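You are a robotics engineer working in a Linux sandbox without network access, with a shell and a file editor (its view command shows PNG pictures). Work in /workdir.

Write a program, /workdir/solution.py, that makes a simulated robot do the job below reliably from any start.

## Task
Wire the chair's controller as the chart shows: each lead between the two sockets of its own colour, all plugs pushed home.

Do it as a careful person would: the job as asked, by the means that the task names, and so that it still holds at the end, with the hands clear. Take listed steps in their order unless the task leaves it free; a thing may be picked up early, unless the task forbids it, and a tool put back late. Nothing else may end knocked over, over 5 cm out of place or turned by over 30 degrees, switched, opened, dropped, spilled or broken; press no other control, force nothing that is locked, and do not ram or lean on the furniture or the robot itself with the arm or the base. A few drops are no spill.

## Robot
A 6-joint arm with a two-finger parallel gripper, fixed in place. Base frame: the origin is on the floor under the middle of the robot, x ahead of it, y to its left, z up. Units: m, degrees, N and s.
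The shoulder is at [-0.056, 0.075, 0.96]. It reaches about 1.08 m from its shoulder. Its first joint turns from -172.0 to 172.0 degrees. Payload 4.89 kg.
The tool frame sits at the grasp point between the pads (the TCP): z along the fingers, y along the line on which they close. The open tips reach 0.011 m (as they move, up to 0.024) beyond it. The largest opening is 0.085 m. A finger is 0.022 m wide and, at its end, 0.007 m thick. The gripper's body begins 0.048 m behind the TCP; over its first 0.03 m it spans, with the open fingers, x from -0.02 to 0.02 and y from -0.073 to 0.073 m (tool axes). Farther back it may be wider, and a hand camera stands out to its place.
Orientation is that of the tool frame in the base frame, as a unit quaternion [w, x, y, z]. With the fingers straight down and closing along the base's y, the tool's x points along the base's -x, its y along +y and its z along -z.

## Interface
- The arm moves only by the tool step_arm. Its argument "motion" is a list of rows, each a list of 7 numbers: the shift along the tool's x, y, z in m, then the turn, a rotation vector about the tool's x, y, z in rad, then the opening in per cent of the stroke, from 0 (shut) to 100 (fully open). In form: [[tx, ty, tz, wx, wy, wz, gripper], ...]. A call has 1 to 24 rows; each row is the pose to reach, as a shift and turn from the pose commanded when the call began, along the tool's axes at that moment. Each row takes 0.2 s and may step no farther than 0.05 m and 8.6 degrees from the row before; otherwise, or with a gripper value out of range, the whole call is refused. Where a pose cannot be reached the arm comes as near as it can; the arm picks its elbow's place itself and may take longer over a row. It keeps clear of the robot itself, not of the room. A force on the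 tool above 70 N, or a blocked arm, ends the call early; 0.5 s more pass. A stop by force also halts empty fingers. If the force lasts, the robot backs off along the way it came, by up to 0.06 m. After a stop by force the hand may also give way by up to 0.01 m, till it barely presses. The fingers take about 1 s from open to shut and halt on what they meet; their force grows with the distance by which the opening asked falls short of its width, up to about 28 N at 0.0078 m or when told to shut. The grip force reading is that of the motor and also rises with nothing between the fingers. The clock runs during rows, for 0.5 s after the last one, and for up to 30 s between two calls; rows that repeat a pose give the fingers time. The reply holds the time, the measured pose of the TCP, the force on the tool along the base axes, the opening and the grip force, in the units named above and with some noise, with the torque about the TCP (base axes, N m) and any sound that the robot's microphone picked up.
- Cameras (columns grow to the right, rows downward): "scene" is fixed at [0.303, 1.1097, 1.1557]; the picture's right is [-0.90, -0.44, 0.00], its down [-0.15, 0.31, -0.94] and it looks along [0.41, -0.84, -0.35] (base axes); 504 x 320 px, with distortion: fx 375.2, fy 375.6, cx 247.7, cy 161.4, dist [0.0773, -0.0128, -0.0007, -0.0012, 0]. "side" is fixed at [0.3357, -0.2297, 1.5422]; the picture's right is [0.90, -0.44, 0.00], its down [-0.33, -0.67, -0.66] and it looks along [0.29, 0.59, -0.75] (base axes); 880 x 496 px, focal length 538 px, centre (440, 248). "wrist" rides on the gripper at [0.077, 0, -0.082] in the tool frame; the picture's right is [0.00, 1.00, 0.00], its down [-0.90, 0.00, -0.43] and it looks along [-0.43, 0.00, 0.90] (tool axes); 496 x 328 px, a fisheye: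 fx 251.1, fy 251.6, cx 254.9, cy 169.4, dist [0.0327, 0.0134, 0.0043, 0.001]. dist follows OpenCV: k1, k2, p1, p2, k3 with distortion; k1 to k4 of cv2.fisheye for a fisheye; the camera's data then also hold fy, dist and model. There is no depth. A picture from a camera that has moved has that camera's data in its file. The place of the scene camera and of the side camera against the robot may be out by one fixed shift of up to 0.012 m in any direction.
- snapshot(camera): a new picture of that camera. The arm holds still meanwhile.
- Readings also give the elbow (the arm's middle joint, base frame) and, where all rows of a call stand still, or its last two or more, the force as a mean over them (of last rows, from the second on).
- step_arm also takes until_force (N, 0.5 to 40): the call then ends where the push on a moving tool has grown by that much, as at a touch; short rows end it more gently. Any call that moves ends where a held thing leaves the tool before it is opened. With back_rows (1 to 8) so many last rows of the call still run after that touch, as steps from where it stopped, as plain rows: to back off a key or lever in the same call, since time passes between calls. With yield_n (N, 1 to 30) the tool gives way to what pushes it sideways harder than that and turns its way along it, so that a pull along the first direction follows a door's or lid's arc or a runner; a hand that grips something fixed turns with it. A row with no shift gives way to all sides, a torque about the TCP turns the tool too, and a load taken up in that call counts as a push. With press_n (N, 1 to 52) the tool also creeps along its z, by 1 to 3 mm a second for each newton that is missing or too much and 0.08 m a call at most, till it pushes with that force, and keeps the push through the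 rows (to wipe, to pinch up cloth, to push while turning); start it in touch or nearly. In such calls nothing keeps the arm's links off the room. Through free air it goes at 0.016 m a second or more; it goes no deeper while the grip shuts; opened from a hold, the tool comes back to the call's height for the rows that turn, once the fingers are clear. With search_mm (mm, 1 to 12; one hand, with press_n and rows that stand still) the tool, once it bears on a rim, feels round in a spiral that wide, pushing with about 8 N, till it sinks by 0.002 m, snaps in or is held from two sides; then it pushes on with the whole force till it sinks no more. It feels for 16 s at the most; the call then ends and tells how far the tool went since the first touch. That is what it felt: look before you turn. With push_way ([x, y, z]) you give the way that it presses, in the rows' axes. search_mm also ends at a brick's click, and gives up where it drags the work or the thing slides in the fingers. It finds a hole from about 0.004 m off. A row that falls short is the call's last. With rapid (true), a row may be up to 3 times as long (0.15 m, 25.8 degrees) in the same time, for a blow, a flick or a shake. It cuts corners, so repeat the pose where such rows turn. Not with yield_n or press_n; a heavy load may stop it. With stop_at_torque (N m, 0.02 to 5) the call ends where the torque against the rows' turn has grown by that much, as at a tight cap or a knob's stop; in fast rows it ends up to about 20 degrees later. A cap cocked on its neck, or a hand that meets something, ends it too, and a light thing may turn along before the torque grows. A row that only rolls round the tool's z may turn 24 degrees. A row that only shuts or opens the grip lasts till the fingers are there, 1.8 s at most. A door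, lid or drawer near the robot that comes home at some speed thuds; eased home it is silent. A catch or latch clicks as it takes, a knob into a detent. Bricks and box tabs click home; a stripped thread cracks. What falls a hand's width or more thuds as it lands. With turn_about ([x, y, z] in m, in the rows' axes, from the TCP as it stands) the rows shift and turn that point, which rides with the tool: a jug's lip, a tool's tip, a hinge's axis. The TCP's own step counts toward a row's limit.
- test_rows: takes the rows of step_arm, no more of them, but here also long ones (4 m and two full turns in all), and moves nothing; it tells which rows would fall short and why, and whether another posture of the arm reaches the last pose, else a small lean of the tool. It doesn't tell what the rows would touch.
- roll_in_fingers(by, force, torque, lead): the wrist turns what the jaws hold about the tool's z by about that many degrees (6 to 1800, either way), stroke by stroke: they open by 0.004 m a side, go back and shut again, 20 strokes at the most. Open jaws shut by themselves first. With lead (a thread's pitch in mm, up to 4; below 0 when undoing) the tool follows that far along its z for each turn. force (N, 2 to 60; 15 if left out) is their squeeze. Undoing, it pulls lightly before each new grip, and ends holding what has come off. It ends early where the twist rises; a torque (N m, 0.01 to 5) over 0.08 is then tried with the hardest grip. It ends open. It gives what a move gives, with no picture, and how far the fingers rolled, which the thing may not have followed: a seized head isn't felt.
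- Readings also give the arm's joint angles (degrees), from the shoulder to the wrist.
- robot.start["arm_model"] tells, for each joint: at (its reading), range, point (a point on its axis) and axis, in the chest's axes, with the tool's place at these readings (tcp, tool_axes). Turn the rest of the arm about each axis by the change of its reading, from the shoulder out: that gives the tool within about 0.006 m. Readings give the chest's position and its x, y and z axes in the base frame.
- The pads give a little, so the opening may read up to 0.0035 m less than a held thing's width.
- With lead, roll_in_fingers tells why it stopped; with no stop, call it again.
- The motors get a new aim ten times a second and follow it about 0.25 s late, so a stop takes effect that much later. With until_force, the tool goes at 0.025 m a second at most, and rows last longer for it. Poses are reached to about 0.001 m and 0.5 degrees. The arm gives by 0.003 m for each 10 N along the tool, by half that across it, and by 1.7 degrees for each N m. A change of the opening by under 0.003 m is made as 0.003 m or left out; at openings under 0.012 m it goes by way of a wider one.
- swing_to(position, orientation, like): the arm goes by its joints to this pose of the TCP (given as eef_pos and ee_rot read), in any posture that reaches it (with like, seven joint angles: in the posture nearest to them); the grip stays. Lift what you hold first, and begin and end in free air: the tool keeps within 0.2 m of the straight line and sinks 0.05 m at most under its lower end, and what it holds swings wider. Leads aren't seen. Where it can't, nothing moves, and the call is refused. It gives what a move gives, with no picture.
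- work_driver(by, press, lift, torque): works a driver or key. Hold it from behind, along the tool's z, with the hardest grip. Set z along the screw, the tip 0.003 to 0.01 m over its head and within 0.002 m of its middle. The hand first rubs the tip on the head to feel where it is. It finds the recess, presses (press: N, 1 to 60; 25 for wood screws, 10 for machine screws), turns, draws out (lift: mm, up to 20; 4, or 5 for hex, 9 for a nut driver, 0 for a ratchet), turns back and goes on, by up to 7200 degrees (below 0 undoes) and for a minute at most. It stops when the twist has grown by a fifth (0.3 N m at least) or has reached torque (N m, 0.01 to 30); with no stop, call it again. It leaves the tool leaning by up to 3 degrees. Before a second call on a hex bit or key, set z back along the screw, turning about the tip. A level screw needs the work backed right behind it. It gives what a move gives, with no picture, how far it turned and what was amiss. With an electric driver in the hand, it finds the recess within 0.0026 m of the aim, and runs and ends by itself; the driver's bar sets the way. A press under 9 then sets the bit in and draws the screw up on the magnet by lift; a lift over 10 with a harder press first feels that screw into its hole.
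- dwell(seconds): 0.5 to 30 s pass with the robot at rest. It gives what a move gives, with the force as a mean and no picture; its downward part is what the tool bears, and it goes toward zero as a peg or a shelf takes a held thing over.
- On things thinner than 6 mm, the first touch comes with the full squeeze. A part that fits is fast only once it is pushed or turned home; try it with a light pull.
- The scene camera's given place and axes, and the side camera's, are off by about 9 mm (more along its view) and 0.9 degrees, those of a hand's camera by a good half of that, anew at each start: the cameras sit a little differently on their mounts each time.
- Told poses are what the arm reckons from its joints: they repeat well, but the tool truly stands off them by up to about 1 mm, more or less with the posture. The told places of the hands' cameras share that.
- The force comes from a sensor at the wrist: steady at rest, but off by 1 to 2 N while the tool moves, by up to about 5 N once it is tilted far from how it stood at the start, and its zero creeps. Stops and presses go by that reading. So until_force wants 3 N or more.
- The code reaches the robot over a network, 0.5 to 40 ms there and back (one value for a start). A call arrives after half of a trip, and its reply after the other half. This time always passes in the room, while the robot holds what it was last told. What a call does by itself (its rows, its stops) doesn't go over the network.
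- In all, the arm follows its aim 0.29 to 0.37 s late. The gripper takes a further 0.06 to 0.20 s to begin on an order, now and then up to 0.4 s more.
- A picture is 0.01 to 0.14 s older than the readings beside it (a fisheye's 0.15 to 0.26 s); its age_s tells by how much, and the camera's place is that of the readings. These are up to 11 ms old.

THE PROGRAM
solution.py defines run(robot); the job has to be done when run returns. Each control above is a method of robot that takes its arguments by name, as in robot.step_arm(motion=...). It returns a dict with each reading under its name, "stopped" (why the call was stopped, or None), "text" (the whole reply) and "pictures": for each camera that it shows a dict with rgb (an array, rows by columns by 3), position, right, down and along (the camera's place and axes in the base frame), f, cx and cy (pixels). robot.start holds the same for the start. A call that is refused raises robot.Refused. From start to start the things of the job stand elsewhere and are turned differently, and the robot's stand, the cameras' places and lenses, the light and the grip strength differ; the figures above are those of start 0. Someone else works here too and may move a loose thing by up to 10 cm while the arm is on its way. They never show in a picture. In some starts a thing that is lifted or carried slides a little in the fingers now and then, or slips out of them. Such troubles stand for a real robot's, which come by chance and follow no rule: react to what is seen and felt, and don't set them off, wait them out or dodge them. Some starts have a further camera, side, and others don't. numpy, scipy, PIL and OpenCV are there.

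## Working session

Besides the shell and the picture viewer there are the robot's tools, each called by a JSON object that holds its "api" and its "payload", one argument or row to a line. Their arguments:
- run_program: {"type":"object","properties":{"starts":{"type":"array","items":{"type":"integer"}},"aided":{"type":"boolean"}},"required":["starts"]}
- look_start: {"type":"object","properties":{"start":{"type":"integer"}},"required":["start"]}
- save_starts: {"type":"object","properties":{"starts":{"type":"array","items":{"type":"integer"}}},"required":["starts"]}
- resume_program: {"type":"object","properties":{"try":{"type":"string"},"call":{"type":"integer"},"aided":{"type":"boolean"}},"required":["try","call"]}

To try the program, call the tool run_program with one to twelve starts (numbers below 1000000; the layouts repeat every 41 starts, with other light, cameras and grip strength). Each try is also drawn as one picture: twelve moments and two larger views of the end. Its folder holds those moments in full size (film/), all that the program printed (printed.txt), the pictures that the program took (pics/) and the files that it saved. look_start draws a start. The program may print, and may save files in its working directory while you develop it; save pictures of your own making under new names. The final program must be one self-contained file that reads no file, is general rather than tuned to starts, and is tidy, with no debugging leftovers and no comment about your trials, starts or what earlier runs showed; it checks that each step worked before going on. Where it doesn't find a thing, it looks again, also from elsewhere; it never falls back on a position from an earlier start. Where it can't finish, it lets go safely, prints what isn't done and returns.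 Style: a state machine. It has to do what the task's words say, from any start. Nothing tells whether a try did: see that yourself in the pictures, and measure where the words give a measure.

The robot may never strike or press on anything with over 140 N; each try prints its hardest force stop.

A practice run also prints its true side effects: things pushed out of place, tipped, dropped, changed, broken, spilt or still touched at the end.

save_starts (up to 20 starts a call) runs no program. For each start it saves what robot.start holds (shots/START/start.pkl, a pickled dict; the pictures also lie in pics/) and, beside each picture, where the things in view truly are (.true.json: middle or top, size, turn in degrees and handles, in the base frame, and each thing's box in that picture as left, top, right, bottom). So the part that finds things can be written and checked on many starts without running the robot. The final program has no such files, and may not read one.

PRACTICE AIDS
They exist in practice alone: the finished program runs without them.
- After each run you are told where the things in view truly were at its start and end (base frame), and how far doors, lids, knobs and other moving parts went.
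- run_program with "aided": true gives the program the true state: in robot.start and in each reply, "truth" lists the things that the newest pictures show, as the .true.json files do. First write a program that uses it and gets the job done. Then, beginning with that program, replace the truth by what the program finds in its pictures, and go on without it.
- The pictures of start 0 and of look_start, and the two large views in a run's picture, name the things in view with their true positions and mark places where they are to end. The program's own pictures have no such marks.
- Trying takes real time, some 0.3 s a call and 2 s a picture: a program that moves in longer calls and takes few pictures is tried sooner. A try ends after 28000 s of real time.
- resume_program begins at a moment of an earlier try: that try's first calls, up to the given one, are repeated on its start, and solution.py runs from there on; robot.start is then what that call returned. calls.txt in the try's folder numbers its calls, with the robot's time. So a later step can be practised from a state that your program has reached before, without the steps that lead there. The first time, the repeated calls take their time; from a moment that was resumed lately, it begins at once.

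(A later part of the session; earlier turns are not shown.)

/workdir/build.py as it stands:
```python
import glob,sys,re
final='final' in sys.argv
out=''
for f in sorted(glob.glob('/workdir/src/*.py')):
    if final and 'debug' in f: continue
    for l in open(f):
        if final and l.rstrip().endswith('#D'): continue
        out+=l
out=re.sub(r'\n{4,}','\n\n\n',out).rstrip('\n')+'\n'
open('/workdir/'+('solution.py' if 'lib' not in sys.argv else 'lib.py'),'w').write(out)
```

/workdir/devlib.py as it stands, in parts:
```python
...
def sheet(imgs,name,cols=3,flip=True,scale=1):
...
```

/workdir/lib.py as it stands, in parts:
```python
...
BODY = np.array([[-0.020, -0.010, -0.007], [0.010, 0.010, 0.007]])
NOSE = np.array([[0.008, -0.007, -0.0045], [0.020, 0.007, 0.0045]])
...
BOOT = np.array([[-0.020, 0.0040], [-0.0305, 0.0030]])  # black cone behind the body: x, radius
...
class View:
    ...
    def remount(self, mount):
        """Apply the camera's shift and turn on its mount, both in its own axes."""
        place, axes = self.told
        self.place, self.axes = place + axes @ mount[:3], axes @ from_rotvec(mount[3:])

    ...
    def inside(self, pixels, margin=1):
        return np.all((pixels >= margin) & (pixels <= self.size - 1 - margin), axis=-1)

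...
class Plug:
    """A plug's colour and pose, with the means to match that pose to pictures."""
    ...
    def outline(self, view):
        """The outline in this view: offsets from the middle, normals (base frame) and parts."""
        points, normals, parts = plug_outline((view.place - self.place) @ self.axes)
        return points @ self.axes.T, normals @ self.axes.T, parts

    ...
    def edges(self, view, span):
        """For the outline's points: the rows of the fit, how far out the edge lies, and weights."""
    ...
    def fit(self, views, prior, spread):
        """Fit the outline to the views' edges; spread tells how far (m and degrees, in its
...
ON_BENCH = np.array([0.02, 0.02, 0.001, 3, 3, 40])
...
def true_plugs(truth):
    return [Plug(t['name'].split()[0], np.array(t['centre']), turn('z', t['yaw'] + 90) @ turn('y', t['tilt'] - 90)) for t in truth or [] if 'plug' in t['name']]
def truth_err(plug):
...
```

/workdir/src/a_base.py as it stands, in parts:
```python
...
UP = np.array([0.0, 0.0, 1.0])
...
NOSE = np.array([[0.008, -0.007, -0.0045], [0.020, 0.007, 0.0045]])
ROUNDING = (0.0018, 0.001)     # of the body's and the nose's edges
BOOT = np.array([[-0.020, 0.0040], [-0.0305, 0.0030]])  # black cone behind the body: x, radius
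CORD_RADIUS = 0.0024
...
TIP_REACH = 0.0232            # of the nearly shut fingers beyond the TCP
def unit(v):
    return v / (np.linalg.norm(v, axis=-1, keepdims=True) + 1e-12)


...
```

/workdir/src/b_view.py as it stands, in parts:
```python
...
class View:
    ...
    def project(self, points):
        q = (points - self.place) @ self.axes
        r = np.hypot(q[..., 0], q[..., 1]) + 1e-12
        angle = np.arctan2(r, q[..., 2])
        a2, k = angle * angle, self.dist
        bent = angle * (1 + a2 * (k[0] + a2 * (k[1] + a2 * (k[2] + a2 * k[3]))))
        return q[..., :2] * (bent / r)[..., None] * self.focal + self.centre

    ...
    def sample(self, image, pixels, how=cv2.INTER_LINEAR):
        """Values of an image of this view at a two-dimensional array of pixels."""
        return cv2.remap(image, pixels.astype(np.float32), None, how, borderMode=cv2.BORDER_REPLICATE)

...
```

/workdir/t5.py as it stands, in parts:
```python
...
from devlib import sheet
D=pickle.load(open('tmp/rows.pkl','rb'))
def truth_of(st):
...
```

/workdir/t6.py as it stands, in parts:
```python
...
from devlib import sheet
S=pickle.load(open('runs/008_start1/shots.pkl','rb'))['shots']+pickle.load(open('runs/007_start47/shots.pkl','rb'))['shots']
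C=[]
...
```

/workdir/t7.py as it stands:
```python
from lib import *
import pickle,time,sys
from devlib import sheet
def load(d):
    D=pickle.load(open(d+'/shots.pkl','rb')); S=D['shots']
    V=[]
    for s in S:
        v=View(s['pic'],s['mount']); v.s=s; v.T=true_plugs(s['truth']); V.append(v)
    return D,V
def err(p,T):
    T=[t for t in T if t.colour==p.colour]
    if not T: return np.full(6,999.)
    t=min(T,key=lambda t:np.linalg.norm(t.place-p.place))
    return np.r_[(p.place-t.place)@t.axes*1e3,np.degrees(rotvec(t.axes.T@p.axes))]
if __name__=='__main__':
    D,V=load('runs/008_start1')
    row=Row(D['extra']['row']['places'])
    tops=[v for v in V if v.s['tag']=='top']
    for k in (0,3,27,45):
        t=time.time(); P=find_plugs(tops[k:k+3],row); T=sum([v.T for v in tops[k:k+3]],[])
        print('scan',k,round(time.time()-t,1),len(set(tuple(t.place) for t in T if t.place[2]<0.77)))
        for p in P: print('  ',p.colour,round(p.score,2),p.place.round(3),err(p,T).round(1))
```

```bash
cd /workdir && cat > t8.py <<'EOF'
from t7 import *
def overlay(v,p,size=0.00018):
    f=unit(p.place-v.place); r=unit(np.cross(f,UP)); u=np.cross(r,f); c=p.place-0.005*p.axes[:,0]
    a,b=np.meshgrid(np.arange(-130,130)*size,np.arange(-150,150)*size)
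    im=np.clip(v.sample(v.image,v.project(c-a[...,None]*r+b[...,None]*u),cv2.INTER_CUBIC),0,255).astype(np.uint8).copy()
    o,n,parts=p.outline(v); q=p.place+o-v.place; q=q*((c-v.place)@f/(q@f))[:,None]+v.place-c
    for x,k in zip(q,parts): cv2.circle(im,(int(round(130-x@r/size)),int(round(150+x@u/size))),1,[(255,0,255),(0,255,255),(255,128,0)][k],-1)
    return im
if __name__=='__main__':
    D,V=load('runs/008_start1')
    rng=np.random.default_rng(0); ims=[]
    for v in V:
        if v.s['tag']=='held':
            tip=v.s['place']+TIP_REACH*v.s['axes'][:,2]
            t=min(v.T,key=lambda t:np.linalg.norm(t.place-tip))
            t0=time.time()
            p=Plug(t.colour,t.place+rng.normal(size=3)*[0.001,0.0005,0.001],t.axes)
            f=p.fit([v],p,np.array([0.005,0.003,0.005,1,8,1]))
            print(t.colour,round(f.score,2),err(f,[t]).round(1),round(time.time()-t0,2)); ims.append(overlay(v,f))
    sheet(ims[:12],'tmp/a.png',6)
    for tag in ('hover','seat'):
      for v in V:
        if v.s['tag']==tag:
            tip=v.s['place']+TIP_REACH*v.s['axes'][:,2]-0.06*UP
            t=min(v.T,key=lambda t:np.linalg.norm(t.place-tip))
            p=Plug(t.colour,t.place+[0,0.001,0],t.axes)
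            f=p.fit([v],p,ON_BENCH if tag=='hover' else np.array([0.01,0.001,0.0005,2,2,2]))
            print(tag,t.colour,round(f.score,2),err(f,[t]).round(1))
EOF
python3 t8.py
```

```text
yellow 0.86 [ 2.3  0.7 -0.4 -0.  -0.   0. ] 0.01
red 0.91 [ 2.1  0.8 -0.6  0.   0.5  0. ] 0.01
red 0.91 [ 2.8  1.3 -0.9  0.  -0.7  0.4] 0.01
red 0.94 [ 2.3  1.2 -0.4  0.  -5.8 -0. ] 0.01
green 0.98 [ 2.9  1.3 -1.7 -0.1  0.   0. ] 0.01
green 0.97 [ 2.4  0.9 -1.6 -0.  -0.3  0.1] 0.01
blue 0.96 [ 2.   0.8 -0.3  0.1 -9.7  0. ] 0.01
blue 0.66 [ 1.9  1.2  0.6  0.1  0.1 -0.1] 0.01
blue 0.69 [ 3.8  0.6 -0.5  0.1 -1.1  0. ] 0.01
white 0.68 [ 2.8  0.8 -0.6  0.1 -0.3 -0.1] 0.01
white 0.69 [ 2.3  1.1 -0.5 -0.  -0.1 -0.1] 0.01
hover yellow 0.95 [ 0.5  1.3  0.3 -0.2  1.3 -0.2]
hover yellow 0.81 [ 0.4  0.5  0.2 -0.7  0.8  0. ]
hover yellow 0.87 [ 1.2  1.1  0.2 -0.3  1.2  0.1]
hover red 0.94 [-0.3  1.1 -0.1 -0.2  1.3 -0.4]
hover red 0.92 [ 0.5  1.1 -0.  -0.2  1.2 -0.7]
hover yellow 0.89 [ 0.3  0.7  0.1 -0.6  1.5  0.4]
hover red 0.88 [ 0.   0.9 -0.  -0.1  1.3 -0.4]
hover green 0.96 [ 1.1  0.9 -0.2 -0.3  0.1  0.5]
hover green 0.95 [ 0.4  0.6 -0.2  0.1  0.6  0.1]
hover blue 0.92 [ 0.2  1.3 -0.1 -0.   0.5 -0. ]
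hover blue 0.9 [ 1.5  0.8 -0.  -0.1  0.3 -0.2]
hover blue 0.93 [ 1.3 -0.  -0.1 -0.1  0.8 -0.5]
hover white 0.81 [ 0.1  1.3  0.5  0.1  1.5 -0.1]
hover white 0.84 [ 0.3  1.2  0.5 -0.1  1.5 -0.2]
hover white 0.87 [-0.3  0.5  0.3 -0.1  1.3 -0.2]
hover yellow 0.75 [ 0.9  0.8 -0.2  0.1  1.  -0.4]
hover yellow 0.7 [ 0.3  0.8 -0.2 -0.1  1.4  0. ]
hover yellow 0.64 [ 1.1  1.2 -0.1 -0.4  1.1 -0.1]
hover yellow 0.63 [ 0.4  1.   0.1 -0.2  1.4 -0.2]
hover yellow 0.64 [ 0.3  0.8  0.2 -0.5  0.9  0. ]
hover yellow 0.68 [ 0.4  1.2  0.2 -0.3  1.   0.1]
hover yellow 0.67 [ 0.6  1.   0.2 -0.1  1.  -0.6]
seat yellow 0.42 [ 0.7  1.1  0.  -0.1  0.8  0.1]
seat red 0.43 [ 1.5  1.3  0.  -0.   0.5  0. ]
seat red 0.6 [ 1.1  1.   0.  -0.1  0.5 -0. ]
seat green 0.68 [ 2.7  1.1  0.1 -0.   0.3  0. ]
seat green 0.46 [ 0.6  1.   0.  -0.1  0.6  0.1]
seat blue 0.45 [ 0.8  1.2  0.  -0.   0.5 -0.2]
seat blue 0.42 [ 0.8  0.8  0.1 -0.   0.5  0.1]
seat white 0.63 [ 2.2  1.   0.1 -0.1  1.5  0.2]
seat white 0.57 [ 0.6  1.2  0.1 -0.   0.8 -0. ]
```

View /workdir/tmp/a.png

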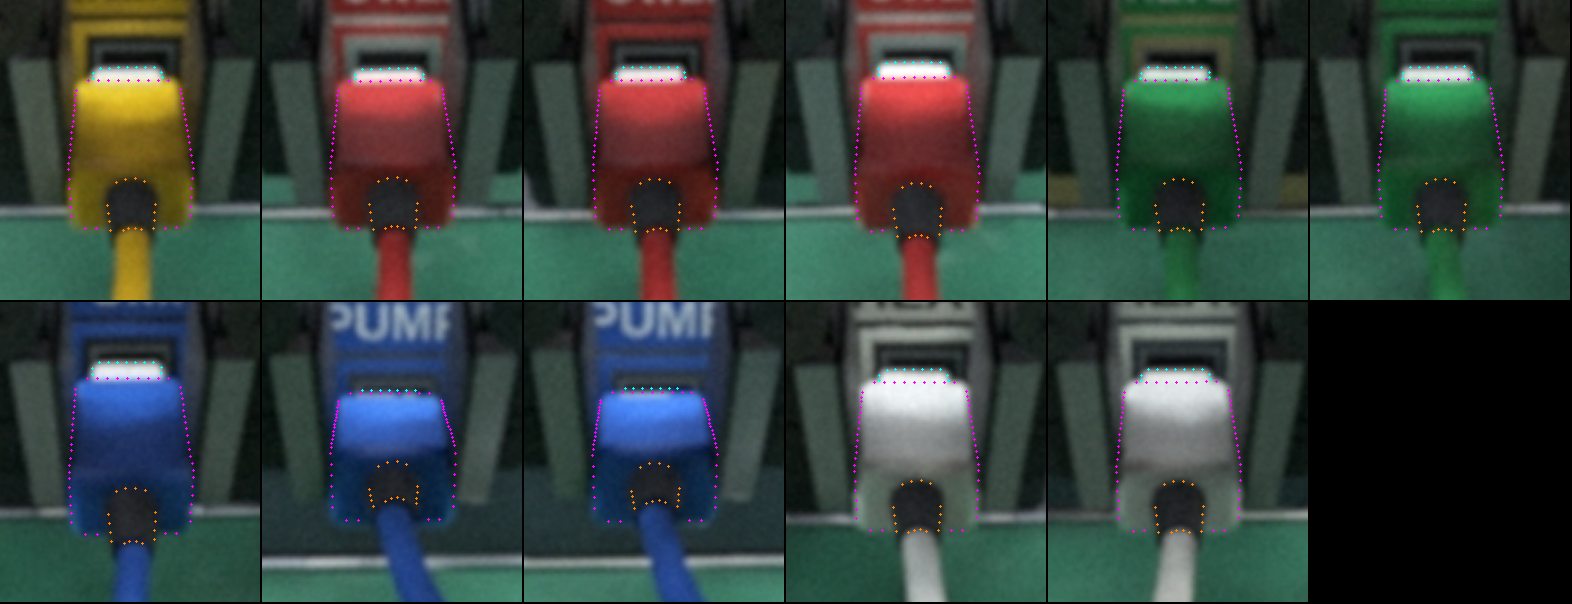

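```bash
cd /workdir && sed -i "s/turn('y', t\['tilt'\] - 90)/turn('y', 90 - t['tilt'])/" src/y_debug.py && python3 build.py lib && cat > t9.py <<'EOF'
from t7 import *
import lib
sets=[]
for d,n in (('runs/008_start1',None),('runs/007_start47',None),('runs/007_start18',None)):
    D,V=load(d)
    mount=V[-1].s['mount']
    if not mount.any(): mount=pickle.load(open('tmp/rows.pkl','rb'))[int(d.split('start')[1])][1]
    for v in V: v.remount(mount)
    G={}
    for v in V:
        if v.s['tag'] in('held','rim','nosnap'): continue
        for t in v.T:
            if t.place[2]<0.75 and np.linalg.norm(t.place-v.place)<0.2 and v.inside(v.project(t.place+np.array([[-.035,0,0],[.022,0,0]])@t.axes.T),12).all():
                G.setdefault((t.colour,tuple(t.place),round(t.heading)),(t,[]))[1].append(v)
    for t,vs in G.values():
        vs=[v for v in vs if t.fit([v],t,ON_BENCH).score>0.7]
        if len(vs)>=1: sets.append((t,vs))
print(len(sets),sum(len(v) for t,v in sets))
def setp(x):
    lib.BODY[:]=[[-0.020-x[0],-0.010-x[2],-0.007-x[3]],[0.010+x[1],0.010+x[2],0.007+x[3]]]
    lib.NOSE[:]=[[0.008,-0.007-x[5],-0.0045-x[6]],[0.020+x[4],0.007+x[5],0.0045+x[6]]]
    lib.BOOT[:]=[[-0.020-x[0],0.004+x[7]],[-0.0305-x[8],0.003+x[9]]]
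    lib.ROUNDING=(0.0018+x[10],0.001)
import collections
x=np.zeros(11)
for it in range(1):
    R=collections.defaultdict(list)
    for t,vs in sets:
        for v in vs:
            f=t.fit([v],t,np.array([.02,.02,.0003,.5,.5,20]))
            rows,found,merit=f.edges(v,1.5); o,n,parts=f.outline(v); o=o@f.axes; n=n@f.axes
            pix=np.linalg.norm(f.place-v.place)/251
            for oo,nn,k,fo,m in zip(o,n,parts,found,merit):
                if m<0.3: continue
                if k<2:
                    a=np.argmin(abs(nn)); key=(k,'along'+'xyz'[a],('front' if oo[0]>0 else 'rear') if a else '', ('top' if oo[2]>0 else 'bot') if a!=2 else '', 'corner' if np.sort(abs(nn))[1]>0.45 else 'flat')
                else: key=(k,'flank%d'%round(oo[0]*1e3) if abs(nn[0])<1e-6 else 'base' if nn[0]>0 else 'end')
                R[key].append(fo*pix*1e3)
    for k in sorted(R):
        if len(R[k])>25: print(*k,len(R[k]),np.median(R[k]).round(2),np.std(R[k]).round(2))
EOF
python3 t9.py
```

```text
46 157
0 alongx  bot corner 607 -0.1 0.2
0 alongx  bot flat 453 0.01 0.27
0 alongx  top corner 751 -0.08 0.18
0 alongx  top flat 2358 0.11 0.28
0 alongy front top corner 979 -0.23 0.24
0 alongy front top flat 203 -0.04 0.28
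0 alongy rear bot corner 427 -0.26 0.25
0 alongy rear bot flat 105 -0.09 0.3
0 alongy rear top flat 54 0.01 0.21
0 alongz front  corner 232 -0.14 0.28
0 alongz front  flat 206 -0.03 0.25
0 alongz rear  corner 308 -0.28 0.26
0 alongz rear  flat 973 0.02 0.38
1 alongx  bot corner 102 -0.29 0.14
1 alongx  bot flat 39 -0.08 0.26
1 alongx  top corner 155 -0.38 0.16
1 alongx  top flat 491 0.01 0.2
1 alongy front top corner 885 -0.21 0.17
1 alongy front top flat 179 -0.17 0.17
1 alongz front  corner 167 -0.07 0.28
1 alongz front  flat 122 -0.03 0.28
2 base 434 0.35 0.36
2 end 596 -0.32 0.2
2 flank-22 237 0.42 0.38
2 flank-24 223 0.36 0.31
2 flank-26 260 0.29 0.31
2 flank-28 241 0.19 0.29
```

```bash
cd /workdir && sed -i 's/ROUNDING = (0.0018, 0.001) /ROUNDING = (0.0024, 0.0016)/; s/\[\[-0.020, 0.0040\], \[-0.0305, 0.0030\]\]/[[-0.020, 0.0045], [-0.030, 0.0031]]/' src/a_base.py && python3 build.py lib && sed -i 's/^def setp.*/def _setp(x):/' t9.py && python3 t9.py | tr '\n' ';' && cat > t8b.py <<'EOF'
from t8 import *
import lib,collections
D,V=load('runs/008_start1')
R=collections.defaultdict(list)
for v in V:
    if v.s['tag']=='held':
        tip=v.s['place']+TIP_REACH*v.s['axes'][:,2]
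        t=min(v.T,key=lambda t:np.linalg.norm(t.place-tip))
        f=t.fit([v],t,np.array([0.005,0.003,0.005,1,8,1]))
        print(t.colour,round(f.score,2),err(f,[t]).round(1))
        f=t.fit([v],t,np.array([0.005,0.003,0.0001,1,8,1]))
        rows,found,merit=f.edges(v,1.5); o,n,parts=f.outline(v); o=o@f.axes; n=n@f.axes
        pix=np.linalg.norm(f.place-v.place)/251
        for oo,nn,k,fo,m in zip(o,n,parts,found,merit):
            if m<0.2: continue
            if k<2:
                a=np.argmin(abs(nn)); key=(k,'along'+'xyz'[a],('front' if oo[0]>0 else 'rear') if a else str(int(oo[0]*1e3//6)), ('top' if oo[2]>0 else 'bot') if a!=2 else '')
            else: key=(k,'flank' if abs(nn[0])<1e-6 else 'base' if nn[0]>0 else 'end')
            R[key].append(fo*pix*1e3)
for k in sorted(R): print(*k,len(R[k]),np.median(R[k]).round(2),np.std(R[k]).round(2))
EOF
python3 t8b.py
```

```text
46 157;0 alongx  bot corner 569 0.09 0.19;0 alongx  bot flat 421 0.17 0.27;0 alongx  top corner 707 0.13 0.16;0 alongx  top flat 2187 0.16 0.29;0 alongy front top corner 894 -0.05 0.23;0 alongy front top flat 148 0.07 0.23;0 alongy rear bot corner 378 -0.04 0.22;0 alongy rear bot flat 83 0.03 0.25;0 alongy rear top flat 48 0.09 0.16;0 alongz front  corner 194 0.03 0.25;0 alongz front  flat 167 0.06 0.23;0 alongz rear  corner 266 -0.1 0.26;0 alongz rear  flat 823 0.1 0.37;1 alongx  bot corner 104 -0.16 0.15;1 alongx  bot flat 43 0.01 0.28;1 alongx  top corner 167 -0.03 0.15;1 alongx  top flat 432 0.07 0.21;1 alongy front top corner 760 -0.03 0.16;1 alongy front top flat 154 -0.05 0.16;1 alongz front  corner 131 0.02 0.23;1 alongz front  flat 93 0.05 0.34;2 base 429 0.1 0.33;2 end 594 0.02 0.17;2 flank-21 78 0.02 0.29;2 flank-22 164 0.04 0.28;2 flank-23 103 0.08 0.27;2 flank-24 133 0.05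 0.31;2 flank-25 84 0.03 0.29;2 flank-26 175 0.04 0.26;2 flank-27 105 0.08 0.25;2 flank-28 154 0.05 0.25;yellow 0.86 [ 1.8  0.7 -0.1  0.  -0.8 -0. ]
red 0.93 [ 1.2  0.8 -0.1 -0.  -0.1 -0.1]
red 0.89 [ 2.6  1.3 -0.8  0.  -1.6  0.3]
red 0.93 [ 2.1  1.2 -0.6  0.1 -0.8  0. ]
green 0.98 [ 2.4  1.2 -1.5  0.  -0.7  0.1]
green 0.97 [ 2.6  0.9 -1.6 -0.  -1.2  0.2]
blue 0.96 [ 1.9  0.8 -0.5  0.  -0.7  0. ]
blue 0.65 [ 1.8  1.3  0.6  0.  -0.8 -0.1]
blue 0.71 [ 3.2  0.6 -0.2  0.  -2.3  0. ]
white 0.68 [ 2.9  0.8 -0.7  0.  -1.  -0. ]
white 0.68 [ 2.9  1.  -0.8  0.  -0.9 -0.1]
0 alongx -1 top 37 -0.4 0.28
0 alongx -2 top 53 -0.3 0.52
0 alongx -3 top 50 -0.26 0.38
0 alongx 0 top 30 -0.2 0.26
0 alongx 1 top 10 -0.03 0.16
0 alongy front top 74 -0.16 0.27
0 alongy rear bot 33 -0.21 0.26
0 alongz rear  104 0.06 0.33
1 alongx 2 top 21 0.21 0.2
1 alongy front top 56 0.03 0.21
2 base 35 -0.06 0.19
2 end 38 -0.0 0.24
2 flank 66 0.02 0.22
```

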